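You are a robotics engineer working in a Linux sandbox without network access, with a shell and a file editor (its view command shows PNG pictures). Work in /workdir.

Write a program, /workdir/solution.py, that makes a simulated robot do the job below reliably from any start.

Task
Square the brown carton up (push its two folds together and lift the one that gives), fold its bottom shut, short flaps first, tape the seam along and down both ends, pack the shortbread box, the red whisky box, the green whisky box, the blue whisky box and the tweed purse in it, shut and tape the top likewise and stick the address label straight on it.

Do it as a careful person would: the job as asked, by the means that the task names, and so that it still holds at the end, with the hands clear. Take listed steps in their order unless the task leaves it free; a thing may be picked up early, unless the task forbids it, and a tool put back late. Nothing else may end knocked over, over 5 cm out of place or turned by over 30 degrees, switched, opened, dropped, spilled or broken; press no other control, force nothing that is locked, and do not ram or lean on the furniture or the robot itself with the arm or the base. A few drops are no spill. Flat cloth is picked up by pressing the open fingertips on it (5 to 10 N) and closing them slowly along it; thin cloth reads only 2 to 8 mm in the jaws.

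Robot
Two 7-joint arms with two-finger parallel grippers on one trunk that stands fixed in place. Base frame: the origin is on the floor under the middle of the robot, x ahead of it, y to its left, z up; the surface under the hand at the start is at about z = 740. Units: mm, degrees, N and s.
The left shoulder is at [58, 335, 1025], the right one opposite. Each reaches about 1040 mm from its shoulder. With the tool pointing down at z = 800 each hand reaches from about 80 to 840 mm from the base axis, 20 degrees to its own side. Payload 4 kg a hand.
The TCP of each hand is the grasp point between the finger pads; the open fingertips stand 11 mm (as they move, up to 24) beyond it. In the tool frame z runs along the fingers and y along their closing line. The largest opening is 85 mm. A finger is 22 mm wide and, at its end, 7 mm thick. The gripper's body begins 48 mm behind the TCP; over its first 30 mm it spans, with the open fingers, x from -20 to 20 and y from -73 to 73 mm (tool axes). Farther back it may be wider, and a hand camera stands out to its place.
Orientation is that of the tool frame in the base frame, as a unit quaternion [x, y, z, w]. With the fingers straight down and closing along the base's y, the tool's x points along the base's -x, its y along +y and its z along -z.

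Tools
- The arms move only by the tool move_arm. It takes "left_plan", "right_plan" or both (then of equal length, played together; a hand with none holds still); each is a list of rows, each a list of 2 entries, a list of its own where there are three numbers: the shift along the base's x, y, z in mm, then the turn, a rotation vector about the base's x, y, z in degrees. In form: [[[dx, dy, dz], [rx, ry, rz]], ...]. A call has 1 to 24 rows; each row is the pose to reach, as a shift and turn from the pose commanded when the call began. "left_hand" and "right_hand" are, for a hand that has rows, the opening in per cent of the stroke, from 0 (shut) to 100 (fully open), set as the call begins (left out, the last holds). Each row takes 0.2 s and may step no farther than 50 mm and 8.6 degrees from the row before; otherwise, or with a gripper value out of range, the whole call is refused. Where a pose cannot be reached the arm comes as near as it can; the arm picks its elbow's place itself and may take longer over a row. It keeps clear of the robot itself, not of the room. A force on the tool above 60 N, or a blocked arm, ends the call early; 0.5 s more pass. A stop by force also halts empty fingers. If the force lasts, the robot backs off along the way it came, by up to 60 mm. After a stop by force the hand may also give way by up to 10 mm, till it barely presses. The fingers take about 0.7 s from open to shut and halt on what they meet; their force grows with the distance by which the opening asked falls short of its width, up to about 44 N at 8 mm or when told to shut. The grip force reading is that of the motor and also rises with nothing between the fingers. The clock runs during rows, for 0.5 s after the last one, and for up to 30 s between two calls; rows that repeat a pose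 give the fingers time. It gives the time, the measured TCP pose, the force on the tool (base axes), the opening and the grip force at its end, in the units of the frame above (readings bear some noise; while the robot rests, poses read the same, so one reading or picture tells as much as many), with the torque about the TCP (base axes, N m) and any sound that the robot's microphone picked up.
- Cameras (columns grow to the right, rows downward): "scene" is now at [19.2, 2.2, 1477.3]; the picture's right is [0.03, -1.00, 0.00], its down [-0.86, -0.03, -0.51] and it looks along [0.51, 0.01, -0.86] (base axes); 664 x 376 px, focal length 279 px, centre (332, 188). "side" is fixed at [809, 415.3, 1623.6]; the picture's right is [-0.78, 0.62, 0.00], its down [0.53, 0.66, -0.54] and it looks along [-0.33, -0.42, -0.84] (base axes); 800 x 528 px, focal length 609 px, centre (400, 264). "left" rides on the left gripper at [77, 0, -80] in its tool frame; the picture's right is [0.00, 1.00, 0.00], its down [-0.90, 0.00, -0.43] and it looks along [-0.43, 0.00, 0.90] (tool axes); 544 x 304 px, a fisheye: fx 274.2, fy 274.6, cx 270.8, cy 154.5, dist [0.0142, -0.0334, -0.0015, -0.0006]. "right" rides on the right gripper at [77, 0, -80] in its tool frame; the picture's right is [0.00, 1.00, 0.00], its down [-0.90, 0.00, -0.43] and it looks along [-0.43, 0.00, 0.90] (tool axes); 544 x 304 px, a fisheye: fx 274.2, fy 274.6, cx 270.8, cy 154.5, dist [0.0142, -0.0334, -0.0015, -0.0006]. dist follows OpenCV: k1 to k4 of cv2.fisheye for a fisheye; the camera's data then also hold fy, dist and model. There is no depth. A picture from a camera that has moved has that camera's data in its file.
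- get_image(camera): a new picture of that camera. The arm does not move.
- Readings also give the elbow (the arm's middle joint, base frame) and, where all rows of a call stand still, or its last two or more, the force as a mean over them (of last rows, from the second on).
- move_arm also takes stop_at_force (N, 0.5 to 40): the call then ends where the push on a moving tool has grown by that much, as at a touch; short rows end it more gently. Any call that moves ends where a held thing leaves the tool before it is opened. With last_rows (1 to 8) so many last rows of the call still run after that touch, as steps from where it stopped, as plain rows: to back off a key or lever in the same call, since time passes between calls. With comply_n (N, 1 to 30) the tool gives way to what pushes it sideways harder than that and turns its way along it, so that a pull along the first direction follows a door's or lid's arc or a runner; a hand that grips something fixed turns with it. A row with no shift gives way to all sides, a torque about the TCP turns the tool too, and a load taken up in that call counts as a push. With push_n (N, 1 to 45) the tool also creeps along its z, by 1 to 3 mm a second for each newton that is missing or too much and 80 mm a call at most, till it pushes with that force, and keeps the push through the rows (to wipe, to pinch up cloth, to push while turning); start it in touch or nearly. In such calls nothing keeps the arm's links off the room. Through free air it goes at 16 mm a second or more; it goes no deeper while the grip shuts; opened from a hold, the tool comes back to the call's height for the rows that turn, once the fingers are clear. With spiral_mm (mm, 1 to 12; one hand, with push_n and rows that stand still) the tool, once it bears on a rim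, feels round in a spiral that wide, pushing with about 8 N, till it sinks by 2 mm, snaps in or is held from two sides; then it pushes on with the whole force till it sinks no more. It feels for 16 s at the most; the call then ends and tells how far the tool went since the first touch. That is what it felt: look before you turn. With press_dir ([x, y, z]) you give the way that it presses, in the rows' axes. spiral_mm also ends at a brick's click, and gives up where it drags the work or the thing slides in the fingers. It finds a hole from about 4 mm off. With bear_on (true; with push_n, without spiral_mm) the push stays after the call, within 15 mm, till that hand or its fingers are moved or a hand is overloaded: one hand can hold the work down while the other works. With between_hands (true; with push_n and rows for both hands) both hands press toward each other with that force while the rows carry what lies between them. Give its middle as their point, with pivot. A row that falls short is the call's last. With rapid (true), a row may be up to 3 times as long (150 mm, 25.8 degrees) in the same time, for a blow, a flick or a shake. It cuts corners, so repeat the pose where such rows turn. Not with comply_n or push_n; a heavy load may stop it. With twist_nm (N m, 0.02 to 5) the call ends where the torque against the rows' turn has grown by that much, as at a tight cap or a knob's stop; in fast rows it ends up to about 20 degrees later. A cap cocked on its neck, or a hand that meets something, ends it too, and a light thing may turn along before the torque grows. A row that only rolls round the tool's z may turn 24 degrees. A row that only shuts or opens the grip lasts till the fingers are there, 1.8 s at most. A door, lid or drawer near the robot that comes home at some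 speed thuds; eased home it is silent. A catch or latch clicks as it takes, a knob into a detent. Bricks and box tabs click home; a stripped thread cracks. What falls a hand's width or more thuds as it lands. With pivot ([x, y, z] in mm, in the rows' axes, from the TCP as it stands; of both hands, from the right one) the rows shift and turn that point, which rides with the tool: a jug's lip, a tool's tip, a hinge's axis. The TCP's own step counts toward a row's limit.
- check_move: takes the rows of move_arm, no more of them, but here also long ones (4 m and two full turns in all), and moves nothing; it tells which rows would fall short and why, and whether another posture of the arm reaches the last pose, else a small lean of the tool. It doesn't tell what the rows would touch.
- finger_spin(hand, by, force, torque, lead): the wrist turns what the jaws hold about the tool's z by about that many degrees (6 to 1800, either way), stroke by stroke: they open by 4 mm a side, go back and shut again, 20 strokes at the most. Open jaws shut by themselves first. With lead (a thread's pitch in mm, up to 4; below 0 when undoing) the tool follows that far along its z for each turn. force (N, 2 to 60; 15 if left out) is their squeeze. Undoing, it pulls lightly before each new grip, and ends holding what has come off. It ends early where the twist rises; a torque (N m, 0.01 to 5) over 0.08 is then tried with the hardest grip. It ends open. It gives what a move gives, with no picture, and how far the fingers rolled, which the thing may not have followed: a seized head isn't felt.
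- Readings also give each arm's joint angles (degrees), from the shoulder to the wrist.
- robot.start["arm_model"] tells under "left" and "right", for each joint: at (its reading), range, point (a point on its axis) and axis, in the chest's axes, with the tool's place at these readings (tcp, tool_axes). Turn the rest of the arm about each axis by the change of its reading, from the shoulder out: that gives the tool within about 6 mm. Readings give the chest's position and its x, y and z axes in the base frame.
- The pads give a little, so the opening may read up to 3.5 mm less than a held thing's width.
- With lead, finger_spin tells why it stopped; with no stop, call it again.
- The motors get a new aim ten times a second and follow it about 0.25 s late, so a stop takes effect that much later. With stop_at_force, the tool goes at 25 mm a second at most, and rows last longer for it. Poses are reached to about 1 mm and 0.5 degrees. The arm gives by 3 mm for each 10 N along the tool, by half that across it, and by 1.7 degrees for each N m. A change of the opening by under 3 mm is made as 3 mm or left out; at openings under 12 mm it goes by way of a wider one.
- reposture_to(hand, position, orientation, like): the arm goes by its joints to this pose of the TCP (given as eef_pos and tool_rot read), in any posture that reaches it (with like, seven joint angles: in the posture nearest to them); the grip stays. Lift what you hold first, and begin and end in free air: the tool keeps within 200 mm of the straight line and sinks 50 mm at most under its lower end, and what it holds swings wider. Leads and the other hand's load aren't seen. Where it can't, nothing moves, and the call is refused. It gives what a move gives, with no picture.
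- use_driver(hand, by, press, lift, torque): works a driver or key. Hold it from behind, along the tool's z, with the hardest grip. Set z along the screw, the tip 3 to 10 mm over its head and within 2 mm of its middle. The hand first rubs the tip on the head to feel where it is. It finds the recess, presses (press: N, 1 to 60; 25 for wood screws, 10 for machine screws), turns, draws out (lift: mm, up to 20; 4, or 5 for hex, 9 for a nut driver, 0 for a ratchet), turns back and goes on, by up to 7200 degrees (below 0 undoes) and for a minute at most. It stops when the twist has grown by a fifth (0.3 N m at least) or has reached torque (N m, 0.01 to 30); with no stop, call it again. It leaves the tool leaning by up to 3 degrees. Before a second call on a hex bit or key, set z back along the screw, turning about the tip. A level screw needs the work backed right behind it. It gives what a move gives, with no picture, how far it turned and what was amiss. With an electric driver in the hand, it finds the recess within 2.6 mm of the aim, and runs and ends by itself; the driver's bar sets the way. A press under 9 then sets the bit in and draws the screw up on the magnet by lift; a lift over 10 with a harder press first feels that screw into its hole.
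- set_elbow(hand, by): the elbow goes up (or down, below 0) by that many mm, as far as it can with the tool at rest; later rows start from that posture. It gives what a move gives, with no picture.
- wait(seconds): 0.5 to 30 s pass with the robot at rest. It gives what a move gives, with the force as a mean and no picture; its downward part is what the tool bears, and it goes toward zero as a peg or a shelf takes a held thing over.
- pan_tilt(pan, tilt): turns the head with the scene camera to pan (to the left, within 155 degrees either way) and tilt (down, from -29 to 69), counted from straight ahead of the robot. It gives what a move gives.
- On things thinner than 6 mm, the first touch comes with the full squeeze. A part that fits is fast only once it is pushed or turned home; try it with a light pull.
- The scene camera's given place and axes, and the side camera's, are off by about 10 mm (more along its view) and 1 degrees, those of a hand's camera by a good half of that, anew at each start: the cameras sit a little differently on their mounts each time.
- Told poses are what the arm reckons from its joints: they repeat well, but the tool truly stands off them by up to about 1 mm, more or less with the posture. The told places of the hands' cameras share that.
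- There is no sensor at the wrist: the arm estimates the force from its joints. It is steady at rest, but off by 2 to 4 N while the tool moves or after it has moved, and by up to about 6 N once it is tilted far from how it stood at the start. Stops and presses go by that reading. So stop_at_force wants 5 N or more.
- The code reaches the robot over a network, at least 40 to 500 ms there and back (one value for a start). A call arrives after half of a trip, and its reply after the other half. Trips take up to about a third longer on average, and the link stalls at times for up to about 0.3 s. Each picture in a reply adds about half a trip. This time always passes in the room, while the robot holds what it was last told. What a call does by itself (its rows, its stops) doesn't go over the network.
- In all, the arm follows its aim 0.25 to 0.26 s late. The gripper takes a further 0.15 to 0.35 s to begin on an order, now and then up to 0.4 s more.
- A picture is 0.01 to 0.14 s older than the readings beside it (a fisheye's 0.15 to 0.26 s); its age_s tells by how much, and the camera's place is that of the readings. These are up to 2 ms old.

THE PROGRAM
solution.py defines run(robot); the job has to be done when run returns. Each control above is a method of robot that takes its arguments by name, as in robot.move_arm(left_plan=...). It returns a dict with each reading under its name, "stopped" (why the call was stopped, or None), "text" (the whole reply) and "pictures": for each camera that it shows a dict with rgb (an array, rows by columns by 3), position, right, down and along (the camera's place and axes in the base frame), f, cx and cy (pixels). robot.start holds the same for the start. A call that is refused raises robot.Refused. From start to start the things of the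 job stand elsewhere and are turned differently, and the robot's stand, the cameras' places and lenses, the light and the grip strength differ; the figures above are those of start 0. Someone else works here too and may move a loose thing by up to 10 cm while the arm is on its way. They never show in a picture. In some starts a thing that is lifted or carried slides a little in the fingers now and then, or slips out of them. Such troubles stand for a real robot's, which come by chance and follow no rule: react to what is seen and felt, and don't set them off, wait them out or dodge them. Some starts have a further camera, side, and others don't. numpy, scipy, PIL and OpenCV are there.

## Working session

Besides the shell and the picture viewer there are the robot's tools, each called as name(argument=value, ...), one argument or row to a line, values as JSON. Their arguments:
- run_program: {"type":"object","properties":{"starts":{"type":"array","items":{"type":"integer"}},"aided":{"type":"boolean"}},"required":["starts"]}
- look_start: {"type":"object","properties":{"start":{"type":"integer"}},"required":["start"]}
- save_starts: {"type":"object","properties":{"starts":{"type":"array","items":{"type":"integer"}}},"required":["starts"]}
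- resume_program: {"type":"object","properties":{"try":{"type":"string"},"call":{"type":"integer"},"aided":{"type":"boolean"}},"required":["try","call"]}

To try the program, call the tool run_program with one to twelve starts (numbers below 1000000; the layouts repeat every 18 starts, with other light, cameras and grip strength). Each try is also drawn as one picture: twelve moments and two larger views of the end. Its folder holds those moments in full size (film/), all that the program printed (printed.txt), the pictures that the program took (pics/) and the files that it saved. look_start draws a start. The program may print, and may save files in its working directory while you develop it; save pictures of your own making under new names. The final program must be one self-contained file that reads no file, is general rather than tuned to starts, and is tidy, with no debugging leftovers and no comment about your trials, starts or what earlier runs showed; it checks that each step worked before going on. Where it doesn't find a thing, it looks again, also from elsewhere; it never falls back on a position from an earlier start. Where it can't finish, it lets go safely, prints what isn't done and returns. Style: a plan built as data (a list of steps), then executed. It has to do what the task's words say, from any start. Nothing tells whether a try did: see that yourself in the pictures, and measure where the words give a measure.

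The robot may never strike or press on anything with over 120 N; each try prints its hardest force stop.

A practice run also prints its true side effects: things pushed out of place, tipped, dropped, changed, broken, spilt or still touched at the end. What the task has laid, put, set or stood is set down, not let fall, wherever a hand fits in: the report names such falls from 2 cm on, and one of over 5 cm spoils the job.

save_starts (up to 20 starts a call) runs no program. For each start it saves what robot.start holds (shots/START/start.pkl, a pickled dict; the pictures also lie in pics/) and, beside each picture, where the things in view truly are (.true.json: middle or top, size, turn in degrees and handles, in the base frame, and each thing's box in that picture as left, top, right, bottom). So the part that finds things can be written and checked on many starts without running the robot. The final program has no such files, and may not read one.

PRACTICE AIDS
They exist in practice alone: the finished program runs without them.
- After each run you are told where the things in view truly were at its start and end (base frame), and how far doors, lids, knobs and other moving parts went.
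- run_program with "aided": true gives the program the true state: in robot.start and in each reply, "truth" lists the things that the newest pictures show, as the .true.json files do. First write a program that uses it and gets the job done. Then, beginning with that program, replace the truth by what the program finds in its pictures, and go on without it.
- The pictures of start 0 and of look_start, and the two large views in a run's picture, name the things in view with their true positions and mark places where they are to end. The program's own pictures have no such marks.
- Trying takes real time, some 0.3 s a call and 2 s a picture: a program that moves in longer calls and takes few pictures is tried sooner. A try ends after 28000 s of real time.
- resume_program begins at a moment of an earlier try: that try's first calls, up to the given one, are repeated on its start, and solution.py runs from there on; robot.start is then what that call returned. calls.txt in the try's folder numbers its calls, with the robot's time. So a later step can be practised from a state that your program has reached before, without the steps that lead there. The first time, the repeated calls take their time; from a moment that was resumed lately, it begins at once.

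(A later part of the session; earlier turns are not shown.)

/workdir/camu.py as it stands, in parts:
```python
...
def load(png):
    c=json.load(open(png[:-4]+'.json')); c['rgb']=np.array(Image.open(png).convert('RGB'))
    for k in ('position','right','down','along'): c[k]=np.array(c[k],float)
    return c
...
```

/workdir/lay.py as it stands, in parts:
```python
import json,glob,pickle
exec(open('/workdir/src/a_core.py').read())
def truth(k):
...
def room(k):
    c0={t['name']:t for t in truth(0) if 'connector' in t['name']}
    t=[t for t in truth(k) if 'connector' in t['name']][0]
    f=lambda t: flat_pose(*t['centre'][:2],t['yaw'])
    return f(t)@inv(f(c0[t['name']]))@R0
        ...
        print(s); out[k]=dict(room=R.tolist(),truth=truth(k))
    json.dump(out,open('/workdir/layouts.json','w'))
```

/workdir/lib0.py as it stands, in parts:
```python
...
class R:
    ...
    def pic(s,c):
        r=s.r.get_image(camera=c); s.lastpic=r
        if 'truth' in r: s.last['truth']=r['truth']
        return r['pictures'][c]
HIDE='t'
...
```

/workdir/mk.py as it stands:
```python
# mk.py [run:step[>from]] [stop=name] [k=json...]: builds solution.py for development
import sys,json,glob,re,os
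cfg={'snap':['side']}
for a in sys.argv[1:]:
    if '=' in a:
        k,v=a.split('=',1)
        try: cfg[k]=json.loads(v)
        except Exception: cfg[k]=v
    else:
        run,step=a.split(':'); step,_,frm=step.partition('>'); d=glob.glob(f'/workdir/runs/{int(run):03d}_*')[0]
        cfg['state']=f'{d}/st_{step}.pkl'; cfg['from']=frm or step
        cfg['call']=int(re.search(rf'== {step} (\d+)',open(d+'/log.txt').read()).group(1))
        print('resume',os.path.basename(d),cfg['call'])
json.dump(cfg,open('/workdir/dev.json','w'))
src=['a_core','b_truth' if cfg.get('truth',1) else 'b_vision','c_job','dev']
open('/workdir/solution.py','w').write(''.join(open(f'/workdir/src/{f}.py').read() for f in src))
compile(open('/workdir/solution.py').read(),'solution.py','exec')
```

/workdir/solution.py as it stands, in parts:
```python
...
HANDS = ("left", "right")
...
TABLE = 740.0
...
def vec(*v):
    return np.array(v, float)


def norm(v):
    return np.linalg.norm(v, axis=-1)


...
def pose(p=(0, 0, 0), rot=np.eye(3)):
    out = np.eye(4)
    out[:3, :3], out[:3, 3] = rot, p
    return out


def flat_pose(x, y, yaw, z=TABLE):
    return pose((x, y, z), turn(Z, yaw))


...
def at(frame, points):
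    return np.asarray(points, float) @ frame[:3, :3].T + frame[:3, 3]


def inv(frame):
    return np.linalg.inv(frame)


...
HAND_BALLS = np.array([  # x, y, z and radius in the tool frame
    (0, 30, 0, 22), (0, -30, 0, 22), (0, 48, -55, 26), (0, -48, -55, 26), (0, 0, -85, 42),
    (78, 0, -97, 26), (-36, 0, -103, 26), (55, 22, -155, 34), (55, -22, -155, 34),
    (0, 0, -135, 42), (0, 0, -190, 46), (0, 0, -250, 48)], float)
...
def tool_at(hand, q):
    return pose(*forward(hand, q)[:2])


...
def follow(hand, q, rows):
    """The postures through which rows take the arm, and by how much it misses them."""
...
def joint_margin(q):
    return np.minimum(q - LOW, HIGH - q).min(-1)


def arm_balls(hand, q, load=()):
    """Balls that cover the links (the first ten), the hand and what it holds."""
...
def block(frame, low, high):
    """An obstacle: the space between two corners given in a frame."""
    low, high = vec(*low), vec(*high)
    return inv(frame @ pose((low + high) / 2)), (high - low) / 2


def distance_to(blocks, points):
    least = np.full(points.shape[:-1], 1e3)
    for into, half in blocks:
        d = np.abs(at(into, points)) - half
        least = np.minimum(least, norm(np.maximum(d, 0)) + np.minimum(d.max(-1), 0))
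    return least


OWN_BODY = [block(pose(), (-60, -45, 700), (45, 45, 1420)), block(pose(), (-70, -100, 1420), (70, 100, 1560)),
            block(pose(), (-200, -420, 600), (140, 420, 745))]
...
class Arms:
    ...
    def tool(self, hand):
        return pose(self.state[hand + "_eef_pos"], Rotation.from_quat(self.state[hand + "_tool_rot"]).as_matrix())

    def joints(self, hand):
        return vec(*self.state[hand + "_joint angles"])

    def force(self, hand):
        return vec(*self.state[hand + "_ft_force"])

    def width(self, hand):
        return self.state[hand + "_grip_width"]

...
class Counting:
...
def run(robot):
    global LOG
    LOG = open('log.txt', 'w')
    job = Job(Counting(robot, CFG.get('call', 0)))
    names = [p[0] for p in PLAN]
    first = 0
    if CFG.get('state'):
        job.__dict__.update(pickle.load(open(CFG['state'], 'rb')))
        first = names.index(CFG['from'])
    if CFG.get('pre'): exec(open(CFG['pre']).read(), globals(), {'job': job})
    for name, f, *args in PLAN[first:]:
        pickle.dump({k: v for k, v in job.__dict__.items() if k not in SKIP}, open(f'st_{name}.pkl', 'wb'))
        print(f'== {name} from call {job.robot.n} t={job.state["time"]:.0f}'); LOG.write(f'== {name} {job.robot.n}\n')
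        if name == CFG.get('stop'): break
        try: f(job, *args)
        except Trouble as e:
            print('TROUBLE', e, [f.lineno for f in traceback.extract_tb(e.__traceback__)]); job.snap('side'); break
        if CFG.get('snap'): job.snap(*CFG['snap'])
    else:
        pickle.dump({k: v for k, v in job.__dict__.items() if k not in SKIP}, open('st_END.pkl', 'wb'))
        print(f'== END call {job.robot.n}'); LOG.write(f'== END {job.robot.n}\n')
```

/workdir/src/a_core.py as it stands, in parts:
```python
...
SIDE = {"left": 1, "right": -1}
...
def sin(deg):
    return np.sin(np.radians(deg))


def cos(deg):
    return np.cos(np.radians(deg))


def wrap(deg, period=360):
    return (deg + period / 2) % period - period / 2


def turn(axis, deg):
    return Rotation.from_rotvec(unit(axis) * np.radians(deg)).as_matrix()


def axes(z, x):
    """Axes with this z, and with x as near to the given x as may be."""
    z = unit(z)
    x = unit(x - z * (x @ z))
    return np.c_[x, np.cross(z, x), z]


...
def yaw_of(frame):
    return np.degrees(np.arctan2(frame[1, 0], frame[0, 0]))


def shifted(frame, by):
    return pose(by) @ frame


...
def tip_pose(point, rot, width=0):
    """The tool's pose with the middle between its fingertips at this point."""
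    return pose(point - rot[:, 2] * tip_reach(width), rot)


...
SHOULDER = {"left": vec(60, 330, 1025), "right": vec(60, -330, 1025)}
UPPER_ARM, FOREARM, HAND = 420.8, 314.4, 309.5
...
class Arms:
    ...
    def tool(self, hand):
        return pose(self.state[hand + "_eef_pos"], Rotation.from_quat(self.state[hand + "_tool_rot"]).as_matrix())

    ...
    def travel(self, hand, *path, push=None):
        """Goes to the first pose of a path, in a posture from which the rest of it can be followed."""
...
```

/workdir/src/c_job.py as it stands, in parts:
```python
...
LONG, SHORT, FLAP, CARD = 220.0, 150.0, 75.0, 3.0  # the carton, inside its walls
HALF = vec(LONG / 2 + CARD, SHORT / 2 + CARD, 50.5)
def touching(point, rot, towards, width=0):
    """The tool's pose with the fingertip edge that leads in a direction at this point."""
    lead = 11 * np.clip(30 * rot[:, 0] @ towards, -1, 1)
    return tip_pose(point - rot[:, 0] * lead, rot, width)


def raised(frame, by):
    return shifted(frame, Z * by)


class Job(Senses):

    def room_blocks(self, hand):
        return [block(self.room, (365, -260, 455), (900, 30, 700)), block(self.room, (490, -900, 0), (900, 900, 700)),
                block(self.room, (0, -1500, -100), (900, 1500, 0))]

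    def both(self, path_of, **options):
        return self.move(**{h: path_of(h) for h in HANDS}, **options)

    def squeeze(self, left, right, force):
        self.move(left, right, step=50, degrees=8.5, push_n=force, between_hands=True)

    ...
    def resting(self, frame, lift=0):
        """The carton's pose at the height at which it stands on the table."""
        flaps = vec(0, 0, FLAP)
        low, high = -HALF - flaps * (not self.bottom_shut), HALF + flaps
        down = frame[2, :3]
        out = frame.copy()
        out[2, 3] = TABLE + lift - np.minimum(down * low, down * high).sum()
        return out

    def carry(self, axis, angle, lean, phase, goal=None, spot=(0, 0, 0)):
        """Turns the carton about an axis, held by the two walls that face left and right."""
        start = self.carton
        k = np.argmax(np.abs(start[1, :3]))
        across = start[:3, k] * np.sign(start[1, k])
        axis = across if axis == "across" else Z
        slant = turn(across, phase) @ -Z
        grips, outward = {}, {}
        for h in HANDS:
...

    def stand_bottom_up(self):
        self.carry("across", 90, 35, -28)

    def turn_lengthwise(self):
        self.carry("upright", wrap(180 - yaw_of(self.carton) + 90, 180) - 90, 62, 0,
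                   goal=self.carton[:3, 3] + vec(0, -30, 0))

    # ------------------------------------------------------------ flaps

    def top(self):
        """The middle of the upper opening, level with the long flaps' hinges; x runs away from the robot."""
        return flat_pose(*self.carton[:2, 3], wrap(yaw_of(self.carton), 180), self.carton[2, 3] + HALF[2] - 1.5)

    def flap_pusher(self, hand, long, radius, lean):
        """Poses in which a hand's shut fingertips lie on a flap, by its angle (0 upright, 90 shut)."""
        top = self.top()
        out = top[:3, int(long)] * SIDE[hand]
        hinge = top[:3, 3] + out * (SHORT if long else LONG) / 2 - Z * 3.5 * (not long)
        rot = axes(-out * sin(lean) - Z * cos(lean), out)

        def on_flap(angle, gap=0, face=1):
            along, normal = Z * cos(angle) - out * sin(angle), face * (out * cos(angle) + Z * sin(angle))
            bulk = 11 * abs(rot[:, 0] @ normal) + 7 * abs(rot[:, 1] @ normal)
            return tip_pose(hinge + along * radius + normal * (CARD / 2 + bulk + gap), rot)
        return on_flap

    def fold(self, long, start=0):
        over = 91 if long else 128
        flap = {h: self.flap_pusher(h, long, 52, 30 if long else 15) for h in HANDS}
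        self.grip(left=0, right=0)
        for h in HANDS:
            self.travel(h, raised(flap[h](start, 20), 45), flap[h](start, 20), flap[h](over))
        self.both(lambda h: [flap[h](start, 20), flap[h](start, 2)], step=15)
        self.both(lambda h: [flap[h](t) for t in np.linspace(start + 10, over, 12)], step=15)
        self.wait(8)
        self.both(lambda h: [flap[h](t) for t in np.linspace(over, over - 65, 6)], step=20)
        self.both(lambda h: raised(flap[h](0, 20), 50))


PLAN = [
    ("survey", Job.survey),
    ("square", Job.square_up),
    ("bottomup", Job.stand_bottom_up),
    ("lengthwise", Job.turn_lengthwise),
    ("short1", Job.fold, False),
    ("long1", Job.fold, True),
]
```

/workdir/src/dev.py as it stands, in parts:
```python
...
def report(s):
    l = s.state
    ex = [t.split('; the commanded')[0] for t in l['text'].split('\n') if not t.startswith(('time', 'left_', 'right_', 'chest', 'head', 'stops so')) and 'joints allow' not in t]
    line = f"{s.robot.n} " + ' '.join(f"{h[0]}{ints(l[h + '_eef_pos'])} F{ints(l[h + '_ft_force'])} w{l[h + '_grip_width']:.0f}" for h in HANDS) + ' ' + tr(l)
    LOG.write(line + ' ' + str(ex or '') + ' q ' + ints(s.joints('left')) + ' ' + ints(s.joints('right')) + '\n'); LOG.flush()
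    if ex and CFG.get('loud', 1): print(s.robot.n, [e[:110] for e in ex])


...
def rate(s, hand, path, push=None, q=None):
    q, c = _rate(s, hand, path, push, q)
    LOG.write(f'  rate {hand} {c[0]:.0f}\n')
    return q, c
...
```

```bash
cd /workdir && cat > mock.py <<'E'
# mock.py [layouts...] : kinematic dry run of solution.py (dev build with truth)
import sys,json,pickle,os,io,contextlib,time
os.makedirs('/tmp/mock',exist_ok=True); os.chdir('/tmp/mock')
G={}; exec(compile(open('/workdir/solution.py').read(),'solution.py','exec'),G); globals().update({k:v for k,v in G.items() if not k.startswith('__')})
LAY=json.load(open('/workdir/layouts.json'))
class Mock:
    class Refused(Exception): pass
    def __init__(s,k):
        s.start=pickle.load(open(f'/workdir/shots/{k}/start.pkl','rb')); s.start['truth']=LAY[str(k)]['truth']
        s.q={h:vec(*s.start[h+'_joint angles']) for h in HANDS}; s.w={h:85 for h in HANDS}; s.t=0; s.job=None; s.worst={}; s.step=''
        s.cmd={h:tool_at(h,s.q[h]) for h in HANDS}; s.start.update(s.reply())
    def reply(s,stopped=None):
        r={'stopped':stopped,'text':'','time':s.t,'pictures':{}}
        for h in HANDS:
            T=tool_at(h,s.q[h]); r.update({h+'_eef_pos':T[:3,3].tolist(),h+'_tool_rot':Rotation.from_matrix(T[:3,:3]).as_quat().tolist(),h+'_joint angles':s.q[h].tolist(),h+'_ft_force':[0,0,0],h+'_torque':[0,0,0],h+'_grip_width':s.w[h]})
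        return r
    def note(s,tracks):
        n=max(len(t) for t in tracks.values()); T={h:tracks.get(h,np.repeat(s.q[h][None],n,0)) for h in HANDS}
        B={h:arm_balls(h,T[h],s.job.load[h]) for h in HANDS}; w=s.worst.setdefault(s.step,{})
        def put(k,v): w[k]=min(w.get(k,1e9),v)
        put('arms',(norm(B['left'][0][:,:,None]-B['right'][0][:,None])-B['left'][1][:,None]-B['right'][1]).min())
        for h in tracks:
            put('J'+h[0],joint_margin(T[h]).min()); put('room'+h[0],(distance_to(s.job.tall_blocks()+OWN_BODY,B[h][0])-B[h][1]).min())
            put('tab'+h[0],(B[h][0][:,:,2]-B[h][1]-TABLE)[:,np.r_[:10,12:len(HAND_BALLS)+10]].min())
    def move_arm(s,**kw):
        tr={}; miss=0
        for h in HANDS:
            if kw.get(h+'_hand') is not None: s.w[h]=max(kw[h+'_hand']*0.85,MOCKW.get(h,0))
            if h+'_plan' not in kw: continue
            rows=[pose(s.cmd[h][:3,3]+d,Rotation.from_rotvec(np.radians(r)).as_matrix()@s.cmd[h][:3,:3]) for d,r in kw[h+'_plan']]
            tr[h],m=follow(h,s.q[h],rows); s.q[h]=tr[h][-1]; s.cmd[h]=rows[-1]; miss=max(miss,m)
        s.t+=0.5+0.2*len(rows); s.note(tr); return s.reply('short' if miss>10 else None)
    def reposture_to(s,hand,position,orientation,like):
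        q=vec(*like); s.note({hand:np.linspace(s.q[hand],q,20)}); s.t+=np.abs(q-s.q[hand]).max()/12; s.q[hand]=q; s.cmd[hand]=tool_at(hand,q); return s.reply()
    def wait(s,seconds): s.t+=seconds; return s.reply()
    def get_image(s,camera): return s.reply()
    def pan_tilt(s,**k): return s.reply()
MOCKW={}
G['LOG']=open('log.txt','w'); G['MOCK']=True
VERB='-v' in sys.argv; only=[a[1:] for a in sys.argv if a[0]=='+']
for k in [int(a) for a in sys.argv[1:] if a.isdigit()] or [0,1,2,3,5,6,9,10,11,12,13,15,16,17]:
    m=Mock(k); job=Job(Counting(m,0)); m.job=job; out=''; t0=time.process_time()
    for name,f,*args in PLAN:
        m.step=name; G['LOG'].write(f'== {name}\n')
        try: f(job,*args)
        except Trouble as e: out+=f' {name}: TROUBLE {e} {[f.lineno for f in traceback.extract_tb(e.__traceback__)][1:]}'; break
    for name,w in m.worst.items():
        bad={a:round(v) for a,v in w.items() if VERB and (not only or name in only) or v<{'J':5,'r':12,'a':5,'t':10}[a[0]]}
        if bad: out+=f' {name}{bad}'.replace("'",'').replace(': ','=').replace(',','')
    print(k,f't={m.t:.0f} cpu={time.process_time()-t0:.0f}',out,flush=True)
E
python - <<'E'
import re
s=open('/workdir/src/c_job.py').read()
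a=s.index('    def room_blocks'); b=s.index('    def both')
s=s[:a]+'''    def tall_blocks(self):
        """Wall lamps, picture light, leaflets, wall and stave rack, counted from the table's front edge."""
        return [block(self.room, low, high) for low, high in (
            ((370, -400, 460), (900, -90, 580)), ((530, -200, 340), (900, 160, 420)),
            ((490, -1200, 0), (900, 1200, 120)), ((550, -1200, 0), (900, 1200, 290)),
            ((690, -1200, 0), (900, 1200, 1200)), ((80, -1200, 0), (900, -410, 150)))]

    def all_blocks(self, hand):
        blocks = self.tall_blocks() + [block(self.room, (0, -1200, -100), (900, 1200, 55))]
        if self.carton is not None:
            blocks.append(block(self.carton, *self.extent()))
        return blocks

    def extent(self):
        return -HALF - Z * FLAP * (not self.bottom_shut), HALF + Z * FLAP

'''+s[b:]
s=s.replace('''        flaps = vec(0, 0, FLAP)
        low, high = -HALF - flaps * (not self.bottom_shut), HALF + flaps
''','''        low, high = self.extent()
''')
s=s.replace('''62, 0,
                   goal=self.carton[:3, 3] + vec(0, -30, 0))''','''68, 0, goal=self.spot)''')
open('/workdir/src/c_job.py','w').write(s)
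E
cat > src/b_truth.py <<'E'


import json
MOCK = False


class Senses(Arms):
    def __init__(self, robot):
        super().__init__(robot)
        self.obstacles = self.all_blocks
        self.bottom_shut = False
        self.carton = None

    def thing(self, name):
        return [t for t in self.robot.start["truth"] if t["name"] == name]

    def survey(self):
        lays = json.load(open('/workdir/layouts.json'))
        c = self.thing("shortbread box")[0]
        lay = min(lays.values(), key=lambda l: min([norm(vec(*t['centre']) - c['centre']) for t in l['truth'] if t['name'] == c['name']]))
        self.room = np.array(lay['room'])
        get = lambda n: [t for t in lay['truth'] if t['name'] == n]
        c = get("brown carton")[0]
        self.flat = flat_pose(*c["centre"][:2], c["yaw"])
        self.spot = at(self.room, (200, at(inv(self.room), self.flat[:3, 3])[1] - 30, 0))
        g = get("red tape gun")
        g = flat_pose(*g[0]["centre"][:2], g[0]["yaw"]) if g else self.room @ pose((212, -283, 0))
        self.gun = g @ pose((142, -51, 29))
E
python mk.py && python mock.py -v 0 10 3 && python mock.py
```

```text
1 ['']
2 ['']
3 ['']
4 ['']
5 ['']
6 ['']
7 ['']
8 ['']
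9 ['']
10 ['']
11 ['']
12 ['']
13 ['']
14 ['']
15 ['']
16 ['']
17 ['']
19 ['']
20 ['']
21 ['']
22 ['']
23 ['']
24 ['']
25 ['']
26 ['']
27 ['']
28 ['']
29 ['']
30 ['']
31 ['']
32 ['']
33 ['']
34 ['']
35 ['']
36 ['']
37 ['']
38 ['']
39 ['']
40 ['']
41 ['']
0 t=152 cpu=1  lengthwise: TROUBLE short [551, 541, 452, 289] square{arms=180 Jl=25 rooml=199 tabl=51 Jr=34 roomr=25 tabr=54} bottomup{arms=212 Jl=14 rooml=127 tabl=55 Jr=18 roomr=24 tabr=55} lengthwise{arms=53 Jl=-12 rooml=34 tabl=118 Jr=10 roomr=29 tabr=121}
1 ['']
2 ['']
3 ['']
4 ['']
5 ['']
6 ['']
7 ['']
8 ['']
9 ['']
10 ['']
11 ['']
12 ['']
13 ['']
14 ['']
15 ['']
16 ['']
17 ['']
18 ['']
20 ['']
21 ['']
22 ['']
23 ['']
24 ['']
10 t=90 cpu=0  bottomup: TROUBLE the right arm finds no way [548, 536, 383] square{arms=180 Jl=17 rooml=190 tabl=51 Jr=18 roomr=69 tabr=54} bottomup{arms=278 Jl=20 rooml=110 tabl=105 Jr=31 roomr=123 tabr=212}
1 ['']
2 ['']
3 ['']
4 ['']
5 ['']
6 ['']
7 ['']
8 ['']
9 ['']
10 ['']
11 ['']
12 ['']
13 ['']
14 ['']
15 ['']
16 ['']
17 ['']
18 ['']
20 ['']
21 ['']
22 ['']
23 ['']
24 ['']
25 ['']
26 ['']
27 ['']
28 ['']
29 ['']
30 ['']
31 ['']
32 ['']
33 ['']
34 ['']
35 ['']
3 t=130 cpu=1  lengthwise: TROUBLE the left arm finds no way [551, 536, 383] square{arms=107 Jl=11 rooml=79 tabl=51 Jr=27 roomr=90 tabr=54} bottomup{arms=212 Jl=7 rooml=80 tabl=55 Jr=19 roomr=20 tabr=55} lengthwise{arms=312 Jl=7 rooml=141 tabl=121 Jr=19 roomr=52 tabr=121}
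1 ['']
2 ['']
3 ['']
4 ['']
5 ['']
6 ['']
7 ['']
8 ['']
9 ['']
10 ['']
11 ['']
12 ['']
13 ['']
14 ['']
15 ['']
16 ['']
17 ['']
19 ['']
20 ['']
21 ['']
22 ['']
23 ['']
24 ['']
25 ['']
26 ['']
27 ['']
28 ['']
29 ['']
30 ['']
31 ['']
32 ['']
33 ['']
34 ['']
35 ['']
36 ['']
37 ['']
38 ['']
39 ['']
40 ['']
41 ['']
0 t=152 cpu=1  lengthwise: TROUBLE short [551, 541, 452, 289] lengthwise{Jl=-12}
1 ['']
2 ['']
3 ['']
4 ['']
5 ['']
6 ['']
7 ['']
8 ['']
9 ['']
10 ['']
11 ['']
12 ['']
13 ['']
14 ['']
15 ['']
16 ['']
17 ['']
19 ['']
20 ['']
21 ['']
22 ['']
23 ['']
24 ['']
25 ['']
26 ['']
27 ['']
28 ['']
29 ['']
30 ['']
31 ['']
32 ['']
33 ['']
34 ['']
35 ['']
36 ['']
37 ['']
38 ['']
39 ['']
40 ['']
41 ['']
42 ['']
43 ['']
44 ['']
45 ['']
1 t=174 cpu=1  lengthwise: TROUBLE short [551, 544, 449, 289] bottomup{Jr=4} lengthwise{Jl=-33 rooml=12}
1 ['']
2 ['']
3 ['']
4 ['']
5 ['']
6 ['']
7 ['']
8 ['']
9 ['']
10 ['']
11 ['']
12 ['']
13 ['']
14 ['']
15 ['']
16 ['']
17 ['']
18 ['']
20 ['']
21 ['']
22 ['']
23 ['']
24 ['']
25 ['']
26 ['']
27 ['']
28 ['']
29 ['']
30 ['']
31 ['']
32 ['']
33 ['']
34 ['']
35 ['']
36 ['']
37 ['']
38 ['']
39 ['']
40 ['']
41 ['']
42 ['']
43 ['']
44 ['']
2 t=141 cpu=1  lengthwise: TROUBLE short [551, 543, 449, 289] lengthwise{arms=-31 Jl=-19}
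1 ['']
2 ['']
3 ['']
4 ['']
5 ['']
6 ['']
7 ['']
8 ['']
9 ['']
10 ['']
11 ['']
12 ['']
13 ['']
14 ['']
15 ['']
16 ['']
17 ['']
18 ['']
20 ['']
21 ['']
22 ['']
23 ['']
24 ['']
25 ['']
26 ['']
27 ['']
28 ['']
29 ['']
30 ['']
31 ['']
32 ['']
33 ['']
34 ['']
35 ['']
3 t=130 cpu=1  lengthwise: TROUBLE the left arm finds no way [551, 536, 383]
1 ['']
2 ['']
3 ['']
4 ['']
5 ['']
6 ['']
7 ['']
8 ['']
9 ['']
10 ['']
11 ['']
12 ['']
13 ['']
14 ['']
15 ['']
16 ['']
17 ['']
19 ['']
20 ['']
21 ['']
22 ['']
23 ['']
24 ['']
25 ['']
26 ['']
27 ['']
28 ['']
29 ['']
30 ['']
31 ['']
32 ['']
33 ['']
34 ['']
35 ['']
36 ['']
37 ['']
38 ['']
39 ['']
40 ['']
41 ['']
42 ['']
43 ['']
5 t=144 cpu=1  lengthwise: TROUBLE short [551, 544, 449, 289] lengthwise{Jl=-35 rooml=7}
1 ['']
2 ['']
3 ['']
4 ['']
5 ['']
6 ['']
7 ['']
8 ['']
9 ['']
10 ['']
11 ['']
12 ['']
13 ['']
14 ['']
15 ['']
16 ['']
17 ['']
19 ['']
20 ['']
21 ['']
22 ['']
23 ['']
24 ['']
25 ['']
26 ['']
27 ['']
28 ['']
29 ['']
30 ['']
31 ['']
32 ['']
33 ['']
6 t=129 cpu=1  lengthwise: TROUBLE the left arm finds no way [551, 536, 383]
1 ['']
2 ['']
3 ['']
4 ['']
5 ['']
6 ['']
7 ['']
8 ['']
9 ['']
10 ['']
11 ['']
12 ['']
13 ['']
14 ['']
15 ['']
16 ['']
17 ['']
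18 ['']
20 ['']
21 ['']
22 ['']
23 ['']
24 ['']
25 ['']
26 ['']
27 ['']
28 ['']
29 ['']
30 ['']
31 ['']
32 ['']
33 ['']
34 ['']
35 ['']
9 t=122 cpu=1  lengthwise: TROUBLE the left arm finds no way [551, 536, 383] bottomup{Jl=-5} lengthwise{Jl=-5}
1 ['']
2 ['']
3 ['']
4 ['']
5 ['']
6 ['']
7 ['']
8 ['']
9 ['']
10 ['']
11 ['']
12 ['']
13 ['']
14 ['']
15 ['']
16 ['']
17 ['']
18 ['']
20 ['']
21 ['']
22 ['']
23 ['']
24 ['']
10 t=90 cpu=0  bottomup: TROUBLE the right arm finds no way [548, 536, 383]
1 ['']
2 ['']
3 ['']
4 ['']
5 ['']
6 ['']
7 ['']
8 ['']
9 ['']
10 ['']
11 ['']
12 ['']
13 ['']
14 ['']
15 ['']
16 ['']
17 ['']
18 ['']
20 ['']
21 ['']
22 ['']
23 ['']
24 ['']
25 ['']
26 ['']
27 ['']
28 ['']
29 ['']
30 ['']
31 ['']
32 ['']
33 ['']
34 ['']
35 ['']
36 ['']
37 ['']
38 ['']
39 ['']
40 ['']
41 ['']
42 ['']
43 ['']
44 ['']
45 ['']
11 t=156 cpu=1  lengthwise: TROUBLE short [551, 544, 449, 289] lengthwise{arms=-14 Jl=-57 rooml=11}
1 ['']
2 ['']
3 ['']
4 ['']
5 ['']
6 ['']
7 ['']
8 ['']
9 ['']
10 ['']
11 ['']
12 ['']
13 ['']
14 ['']
15 ['']
16 ['']
17 ['']
19 ['']
20 ['']
21 ['']
22 ['']
23 ['']
24 ['']
25 ['']
26 ['']
27 ['']
28 ['']
29 ['']
30 ['']
31 ['']
32 ['']
33 ['']
12 t=112 cpu=1  lengthwise: TROUBLE the left arm finds no way [551, 536, 383] bottomup{Jl=5}
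1 ['']
2 ['']
3 ['']
4 ['']
5 ['']
6 ['']
7 ['']
8 ['']
9 ['']
10 ['']
11 ['']
12 ['']
13 ['']
14 ['']
15 ['']
16 ['']
17 ['']
19 ['']
20 ['']
21 ['']
22 ['']
23 ['']
24 ['']
25 ['']
26 ['']
27 ['']
28 ['']
29 ['']
30 ['']
31 ['']
32 ['']
33 ['']
34 ['']
35 ['']
36 ['']
37 ['']
38 ['']
39 ['']
40 ['']
41 ['']
42 ['']
43 ['']
44 ['']
13 t=154 cpu=1  lengthwise: TROUBLE short [551, 544, 449, 289] lengthwise{Jl=-16 rooml=2}
1 ['']
2 ['']
3 ['']
4 ['']
5 ['']
6 ['']
7 ['']
8 ['']
9 ['']
10 ['']
11 ['']
12 ['']
13 ['']
14 ['']
15 ['']
16 ['']
17 ['']
19 ['']
20 ['']
21 ['']
22 ['']
23 ['']
24 ['']
25 ['']
26 ['']
27 ['']
28 ['']
29 ['']
30 ['']
31 ['']
32 ['']
33 ['']
15 t=113 cpu=1  lengthwise: TROUBLE the left arm finds no way [551, 536, 383] bottomup{Jr=3}
1 ['']
2 ['']
3 ['']
4 ['']
5 ['']
6 ['']
7 ['']
8 ['']
9 ['']
10 ['']
11 ['']
12 ['']
13 ['']
14 ['']
15 ['']
16 ['']
17 ['']
18 ['']
20 ['']
21 ['']
22 ['']
23 ['']
24 ['']
25 ['']
26 ['']
27 ['']
28 ['']
29 ['']
30 ['']
31 ['']
32 ['']
33 ['']
34 ['']
35 ['']
36 ['']
37 ['']
38 ['']
39 ['']
40 ['']
41 ['']
42 ['']
43 ['']
16 t=142 cpu=1  lengthwise: TROUBLE short [551, 544, 449, 289] lengthwise{arms=4 Jl=-13 rooml=2}
1 ['']
2 ['']
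3 ['']
4 ['']
5 ['']
6 ['']
7 ['']
8 ['']
9 ['']
10 ['']
11 ['']
12 ['']
13 ['']
14 ['']
15 ['']
16 ['']
17 ['']
18 ['']
20 ['']
21 ['']
22 ['']
23 ['']
24 ['']
25 ['']
26 ['']
27 ['']
28 ['']
29 ['']
30 ['']
31 ['']
32 ['']
33 ['']
34 ['']
35 ['']
36 ['']
37 ['']
38 ['']
39 ['']
40 ['']
41 ['']
42 ['']
43 ['']
44 ['']
45 ['']
46 ['']
47 ['']
48 ['']
49 ['']
50 ['']
51 ['']
52 ['']
53 ['']
54 ['']
56 ['']
57 ['']
58 ['']
59 ['']
60 ['']
61 ['']
62 ['']
63 ['']
65 ['']
66 ['']
17 t=229 cpu=2  lengthwise{Jl=-4 rooml=-5} short1{Jl=-11 rooml=5} long1{Jl=-1}
```

```bash
cd /workdir && python - <<'E'
s=open('/workdir/src/dev.py').read()
s=s.replace("if not t.startswith(('time'","if t and not t.startswith(('time'")
open('/workdir/src/dev.py','w').write(s)
s=open('/workdir/src/c_job.py').read()
a=s.index('    def carry('); b=s.index('    # ------------------------------------------------------------ flaps')
s=s[:a]+'''    def carry(self, axis, angle, slants, goal=None, offset=(0, 0, 0)):
        """Turns the carton about an axis, held by the two walls that face left and right."""
        start = self.carton
        k = np.argmax(np.abs(start[1, :3]))
        across = start[:3, k] * np.sign(start[1, k])
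        axis = across if axis == "across" else Z
        outward = {h: SIDE[h] * across for h in HANDS}
        shift = np.zeros(3) if goal is None else goal - start[:3, 3]
        frames = [self.resting(pose(start[:3, 3] + shift * f, turn(axis, angle * f) @ start[:3, :3]), 10)
                  for f in np.linspace(0, 1, 16)]
        end = self.resting(frames[-1])

        def holder(lean, phase):
            def held(h, frame, gap=0):
                slant = turn(across, phase) @ -Z
                rot = axes(-outward[h] * cos(lean) + slant * sin(lean), -slant)
                grip = touching(start[:3, 3] + offset + outward[h] * (HALF[k] + gap), rot, -outward[h], 85)
                return frame @ inv(start) @ grip
            return held

        def path(held, h):
            return [raised(held(h, start, 45), 40), held(h, start, 45), *[held(h, f) for f in frames[::3]],
                    held(h, end, 25), raised(held(h, end, 40), 40)]

        held = min((holder(*s) for s in slants), key=lambda held: max(self.cost(h, path(held, h)) for h in HANDS))
        self.grip(left=85, right=85)
        for h in HANDS:
            self.travel(h, *path(held, h))
        self.both(lambda h: held(h, start, 45))
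        self.both(lambda h: held(h, start), step=10)
        self.squeeze([self.aim["left"]] * 5, [self.aim["right"]] * 5, 15)
        gap = {h: (self.tool(h) - held(h, start))[:3, 3] @ outward[h] for h in HANDS}
        self.squeeze(*[[held(h, f, gap[h]) for f in frames] for h in HANDS], 15)
        self.squeeze(*[[raised(self.aim[h], -d) for d in (3, 6, 8, 10, 11)] for h in HANDS], 12)
        self.both(lambda h: held(h, end, gap[h] + 25), step=8)
        self.both(lambda h: raised(held(h, end, gap[h] + 40), 40))
        self.carton = end @ inv(start) @ shifted(start, across * (gap["left"] - gap["right"]) / 2)

    def stand_bottom_up(self):
        self.carry("across", 90, [(lean, phase) for lean in (25, 35, 45) for phase in (-45, -30, -15)], self.spot)

    def turn_lengthwise(self):
        angle = wrap(yaw_of(self.room) - yaw_of(self.carton) + 90, 180) - 90
        self.carry("upright", angle, [(80, phase) for phase in (-15, 0, 15)], self.spot, Z * 28)

'''+s[b:]
s=s.replace('''    def both(self''','''    def cost(self, hand, path):
        """How awkward a path is for the arm, and how near the hand comes to the room."""
        centres = np.array([at(p, HAND_BALLS[2:, :3]) for p in path])
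        gap = (distance_to(self.all_blocks(hand)[:7], centres) - HAND_BALLS[2:, 3]).min()
        return self.rate(hand, path)[1][0] + 0.5 * max(0, 10 - gap) ** 2

    def both(self''')
open('/workdir/src/c_job.py','w').write(s)
E
python mk.py && python mock.py 2>&1 | cut -c1-220 | head -30
```

```text
0 t=159 cpu=2  short1: TROUBLE the left arm finds no way [588, 383]
1 t=168 cpu=2  short1: TROUBLE the left arm finds no way [588, 383]
2 t=141 cpu=2  short1: TROUBLE the left arm finds no way [588, 383] bottomup{Jl=3} lengthwise{Jl=3}
3 t=127 cpu=1  lengthwise: TROUBLE the left arm finds no way [562, 546, 383] bottomup{roomr=10}
5 t=141 cpu=1  short1: TROUBLE the left arm finds no way [588, 383]
6 t=127 cpu=1  lengthwise: TROUBLE the left arm finds no way [562, 546, 383]
9 t=128 cpu=1  lengthwise: TROUBLE the left arm finds no way [562, 546, 383] bottomup{Jl=0 roomr=10} lengthwise{Jl=0}
10 t=230 cpu=3 
11 t=157 cpu=2  short1: TROUBLE the left arm finds no way [588, 383]
12 t=140 cpu=2  short1: TROUBLE the left arm finds no way [588, 383]
13 t=142 cpu=2  short1: TROUBLE the left arm finds no way [588, 383]
15 t=114 cpu=1  lengthwise: TROUBLE the left arm finds no way [562, 546, 383] bottomup{Jr=4} lengthwise{Jr=4}
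16 t=141 cpu=2  short1: TROUBLE the left arm finds no way [588, 383]
17 t=226 cpu=3  short1{Jl=1} long1{Jl=1}
```

```bash
cd /workdir && python - <<'E'
s=open('/workdir/src/c_job.py').read()
a=s.index('    def cost('); b=s.index('    def both')
s=s[:a]+'''    def awkwardness(self, paths):
        """The cost of paths for the arms, with that of coming near the room or each other."""
        balls = np.vstack([HAND_BALLS[2:], (0, 0, -HAND, 60)])
        centres = [np.array([at(p, balls[:, :3]) for p in path]) for path in paths.values()]
        gap = min((distance_to(self.room_blocks(), c) - balls[:, 3]).min() for c in centres)
        if len(centres) == 2:
            apart = norm(centres[0][:, :, None] - centres[1][:, None]) - balls[:, 3] - balls[:, 3:]
            gap = min(gap, apart.min() - 10)
        return sum(self.rate(h, path)[1][0] for h, path in paths.items()) + 0.5 * max(0, 10 - gap) ** 2

    def easiest(self, paths_of, *choices):
        """The combination of choices whose paths suit the arms best."""
        return min(product(*choices), key=lambda c: self.awkwardness(paths_of(*c)))

'''+s[b:]
s=s.replace('''    def all_blocks(self, hand):
        blocks = self.tall_blocks() + [block(self.room, (0, -1200, -100), (900, 1200, 55))]
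        if self.carton is not None:
            blocks.append(block(self.carton, *self.extent()))
        return blocks
''','''    def room_blocks(self):
        return self.tall_blocks() + [block(self.room, (0, -1200, -100), (900, 1200, 55))]

    def all_blocks(self, hand):
        return self.room_blocks() + ([] if self.carton is None else [block(self.carton, *self.extent())])
''')
a=s.index('    def carry('); b=s.index('    # ------------------------------------------------------------ flaps')
s=s[:a]+'''    def carry(self, rolling, angles, leans, phases, offset=(0, 0, 0)):
        """Rolls or swivels the carton on to the work spot, held by the walls that face left and right."""
        start = self.carton
        k = np.argmax(np.abs(start[1, :3]))
        across = start[:3, k] * np.sign(start[1, k])

        def course(angle):
            rots = [turn(across if rolling else Z, angle * f) @ start[:3, :3] for f in np.linspace(0, 1, 16)]
            return [self.resting(pose(p, rot), 10) for p, rot in zip(np.linspace(start[:3, 3], self.spot, 16), rots)]

        def held(h, lean, phase, frame, gap=0):
            out, slant = SIDE[h] * across, turn(across, phase if rolling else phase * SIDE[h]) @ -Z
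            rot = axes(-out * cos(lean) + slant * sin(lean), -slant)
            return frame @ inv(start) @ touching(start[:3, 3] + offset + out * (HALF[k] + gap), rot, -out, 85)

        def paths(angle, *slant):
            frames = course(angle)
            end = self.resting(frames[-1])
            return {h: [raised(held(h, *slant, start, 40), 40), held(h, *slant, start, 40),
                        *[held(h, *slant, f) for f in frames[::3]],
                        held(h, *slant, end, 25), raised(held(h, *slant, end, 40), 40)] for h in HANDS}

        angle, *slant = self.easiest(paths, angles, leans, phases)
        frames, path = course(angle), paths(angle, *slant)
        end = self.resting(frames[-1])
        self.grip(left=85, right=85)
        self.travel_both(path)
        self.both(lambda h: path[h][1])
        self.both(lambda h: held(h, *slant, start), step=10)
        self.squeeze([self.aim["left"]] * 5, [self.aim["right"]] * 5, 15)
        gap = {h: (self.tool(h) - held(h, *slant, start))[:3, 3] @ across * SIDE[h] for h in HANDS}
        self.squeeze(*[[held(h, *slant, f, gap[h]) for f in frames] for h in HANDS], 15)
        self.squeeze(*[[raised(self.aim[h], -d) for d in (3, 6, 8, 10, 11)] for h in HANDS], 12)
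        self.both(lambda h: held(h, *slant, end, gap[h] + 25), step=8)
        self.both(lambda h: path[h][-1])
        self.carton = end @ inv(start) @ shifted(start, across * (gap["left"] - gap["right"]) / 2)

    def stand_bottom_up(self):
        self.carry(True, [90], (25, 35, 45), (-45, -30, -15))

    def turn_lengthwise(self):
        angle = (yaw_of(self.room) - yaw_of(self.carton)) % 180
        self.carry(False, (angle, angle - 180), (65, 80), (-30, -15, 0, 15, 30), Z * 20)

'''+s[b:]
a=s.index('    def flap_pusher('); b=s.index('PLAN =')
s=s[:a]+'''    def top(self):
        """The middle of the upper opening, level with the long flaps' hinges; x runs away from the robot."""
        return flat_pose(*self.carton[:2, 3], wrap(yaw_of(self.carton), 180), self.carton[2, 3] + HALF[2] - 1.5)

    def bend(self, long, angles, hold):
        """Pushes a pair of flaps through these angles (0 upright, 90 shut), one with each hand."""
        top, face = self.top(), np.sign(angles[-1])

        def path(h, out, lean, sway):
            hinge = top[:3, 3] + out * (SHORT if long else LONG) / 2 - Z * 3.5 * (not long)
            side = np.cross(Z, out)
            side *= np.sign(side @ (SHOULDER[h] - hinge))
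            rot = axes(-out * sin(lean) - side * sin(sway) - Z * cos(lean), out)

            def on_flap(angle, gap=0):
                along, normal = Z * cos(angle) - out * sin(angle), face * (out * cos(angle) + Z * sin(angle))
                bulk = 11 * abs(rot[:, 0] @ normal) + 7 * abs(rot[:, 1] @ normal)
                return tip_pose(hinge + along * 52 + normal * (CARD / 2 + bulk + gap), rot)

            ready = shifted(on_flap(0), face * out * (20 + FLAP * abs(sin(angles[0]))))
            back = [on_flap(t) for t in np.linspace(angles[-1], angles[-1] - face * 65, 5)]
            return [raised(ready, 45), ready, *[on_flap(t) for t in np.linspace(0, angles[-1], 13)],
                    *back, raised(back[-1], top[2, 3] + 125 - back[-1][2, 3])]

        def paths(sign, lean_left, lean_right, sway):
            return {h: path(h, top[:3, int(long)] * sign * SIDE[h], lean, sway)
                    for h, lean in zip(HANDS, (lean_left, lean_right))}

        sideways = top[1, int(long)]
        if abs(sideways) > 0.7:
            rows = paths(*self.easiest(paths, [np.sign(sideways)], (20, 30), (20, 30), (0, 12)))
        else:
            rows = paths(*self.easiest(paths, (1, -1), (0, 12, 24), (0, 12, 24), (0, 12)))
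        self.grip(left=0, right=0)
        self.travel_both(rows)
        self.both(lambda h: rows[h][1:15], step=15)
        self.wait(hold)
        self.both(lambda h: rows[h][15:], step=20)

    def fold_short(self):
        self.bend(False, (0, 128), 8)

    def fold_long(self):
        self.bend(True, (0, 91), 8)


'''+s[b:]
s=s.replace(s[s.index('    def top(self)'):s.index('    def top(self)',s.index('    def top(self)')+10)],'')
s=s.replace('''    def squeeze(self''','''    def travel_both(self, paths):
        for h in HANDS:
            self.travel(h, *paths[h])

    def squeeze(self''')
s=s[:s.index('PLAN =')]+'''PLAN = [
    ("survey", Job.survey),
    ("square", Job.square_up),
    ("bottomup", Job.stand_bottom_up),
    ("short1", Job.fold_short),
    ("lengthwise", Job.turn_lengthwise),
    ("long1", Job.fold_long),
]
'''
open('/workdir/src/c_job.py','w').write(s)
s=open('/workdir/src/a_core.py').read()
s=s.replace("import re\n","import re\nfrom itertools import product\n")
open('/workdir/src/a_core.py','w').write(s)
s=open('/workdir/src/b_truth.py').read()
s=s.replace("self.spot = at(self.room, (200, at(inv(self.room), self.flat[:3, 3])[1] - 30, 0))","self.spot = at(self.room, (np.clip(470 - self.room[0, 3], 135, 205), 10, 0))")
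open('/workdir/src/b_truth.py','w').write(s)
E
python mk.py && python mock.py 2>&1 | cut -c1-220 | head -30
```

```text
Traceback (most recent call last):
  File "/workdir/mock.py", line 45, in <module>
    try: f(job,*args)
         ~^^^^^^^^^^^
  File "solution.py", line 614, in fold_short
    self.bend(False, (0, 128), 8)
    ~~~~~~~~~^^^^^^^^^^^^^^^^^^^^
  File "solution.py", line 580, in bend
    top, face = self.top(), np.sign(angles[-1])
                ^^^^^^^^
AttributeError: 'Job' object has no attribute 'top'
```

```bash
cd /workdir && python - <<'E'
s=open('/workdir/src/c_job.py').read()
s=s.replace('''    def bend(self''','''    def top(self):
        """The middle of the upper opening, level with the long flaps' hinges; x runs along the seam."""
        return flat_pose(*self.carton[:2, 3], wrap(yaw_of(self.carton), 180), self.carton[2, 3] + HALF[2] - 1.5)

    def bend(self''')
open('/workdir/src/c_job.py','w').write(s)
E
python mk.py && python mock.py 2>&1 | cut -c1-220 | head -30
```

```text
0 t=236 cpu=5  lengthwise{roomr=-6}
1 t=245 cpu=6  bottomup{Jr=3 roomr=4}
2 t=230 cpu=5 
3 t=244 cpu=5 
5 t=239 cpu=5  bottomup{Jr=2}
6 t=246 cpu=5 
9 t=249 cpu=5 
10 t=231 cpu=5  bottomup{roomr=-2}
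11 t=247 cpu=5 
12 t=229 cpu=5  bottomup{Jl=4 roomr=6}
13 t=241 cpu=5  bottomup{Jl=5}
15 t=233 cpu=5  bottomup{roomr=7}
16 t=242 cpu=6 
17 t=245 cpu=5 
```

run_program(
  starts=[0],
  aided=true,
)

```text
start 0: the program ran to its end; ended at 205 s after 64 calls; force stops 0; side effects: parcel back bottom is still touched; parcel front bottom is still touched; picture: runs/026_start0/film.png
truly, at the start (base frame, mm): brown carton middle [483.0, -17.0, 742.0], turned -86.0 degrees; shortbread box middle [566.0, 215.0, 758.0], turned -105.0 degrees; brown carton inside top [439.0, -21.0, 818.0], turned -86.0 degrees; whisky box middle [333.0, 197.0, 758.0], turned 94.0 degrees; whisky box middle [403.0, 183.0, 758.0], turned -85.0 degrees; whisky box middle [678.0, 57.0, 758.0], turned -149.0 degrees; tweed purse middle [722.0, 212.0, 752.0], turned 54.0 degrees; address label middle [710.0, -386.0, 815.0], turned -101.0 degrees; brown carton back bottom flap middle [406.0, -173.0, 751.0], turned to 0.0 degrees (shut 90.0, open 0.0); brown carton back wall middle [495.0, -167.0, 751.0], turned to 178.0 degrees (shut 90.0, open 0.0); blue connector middle [495.0, 341.0, 748.0], turned 176.0 degrees; red connector middle [445.0, 344.0, 748.0], turned 176.0 degrees; white connector middle [395.0, 347.0, 748.0], turned 176.0 degrees; brown carton back top flap middle [583.0, -160.0, 751.0], turned to 0.0 degrees (shut 90.0, open 0.0); yellow connector middle [348.0, 350.0, 748.0], turned 176.0 degrees; red tape gun middle [486.0, -361.0, 769.0], turned -9.0 degrees
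truly, at the end (base frame, mm): brown carton middle [484.0, 49.0, 872.0], turned 171.0 degrees; shortbread box middle [566.0, 215.0, 758.0], turned -105.0 degrees; brown carton inside top [472.0, -29.0, 914.0], turned 171.0 degrees; whisky box middle [333.0, 197.0, 758.0], turned 94.0 degrees; whisky box middle [403.0, 183.0, 758.0], turned -85.0 degrees; whisky box middle [678.0, 57.0, 758.0], turned -149.0 degrees; tweed purse middle [722.0, 212.0, 752.0], turned 54.0 degrees; address label middle [710.0, -386.0, 815.0], turned -101.0 degrees; brown carton front bottom flap middle [483.0, 42.0, 960.0], turned to 6.2 degrees (shut 90.0, open 0.0); brown carton back bottom flap middle [459.0, -99.0, 955.0], turned to 10.4 degrees (shut 90.0, open 0.0); brown carton right bottom flap middle [397.0, -18.0, 923.0], turned to 79.2 degrees (shut 90.0, open 0.0); brown carton back wall middle [459.0, -103.0, 866.0], turned to 90.9 degrees (shut 90.0, open 0.0); brown carton left bottom flap middle [546.0, -40.0, 927.0], turned to 72.7 degrees (shut 90.0, open 0.0); brown carton right wall middle [361.0, -10.0, 869.0], turned to 89.1 degrees (shut 90.0, open 0.0); brown carton left wall middle [582.0, -44.0, 869.0], turned to 89.1 degrees (shut 90.0, open 0.0); brown carton front top flap middle [484.0, 49.0, 783.0], turned to 4.5 degrees (shut 90.0, open 0.0)
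truly, parts that move: brown carton back bottom flap turns from 90 (shut) to 0 (open) degrees: 0 at the start, -2.2 to 10.8 on the way, 10.4 at the end; brown carton back wall turns from 90 (shut) to 0 (open) degrees: 178 at the start, 45.6 to 178 on the way, 90.9 at the end; brown carton back top flap turns from 90 (shut) to 0 (open) degrees: 0 at the start, -4.3 to 0.8 on the way, -4.3 at the end; brown carton left wall turns from 90 (shut) to 0 (open) degrees: 2 at the start, 2 to 134.4 on the way, 89.1 at the end; brown carton left top flap turns from 90 (shut) to 0 (open) degrees: 0 at the start, 0 to 0 on the way, 0 at the end; brown carton left bottom flap turns from 90 (shut) to 0 (open) degrees: 0 at the start, 0 to 122.3 on the way, 72.7 at the end; brown carton front top flap turns from 90 (shut) to 0 (open) degrees: 0 at the start, 0 to 4.5 on the way, 4.5 at the end; brown carton front bottom flap turns from 90 (shut) to 0 (open) degrees: 0 at the start, -4.5 to 6.4 on the way, 6.2 at the end
== survey from call 0 t=0
== square from call 1 t=0
16 ['stopped in row 4 (right hand): the held thing left the tool']
== bottomup from call 23 t=82
== short1 from call 36 t=114
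== lengthwise from call 45 t=151
== long1 from call 58 t=184
63 ['stopped in row 15 (left hand): the arm was blocked']
TROUBLE stopped in row 15 (left hand): the arm was blocked; the commanded pose is now the measured one [705, 621, 613, 464, 290]
```

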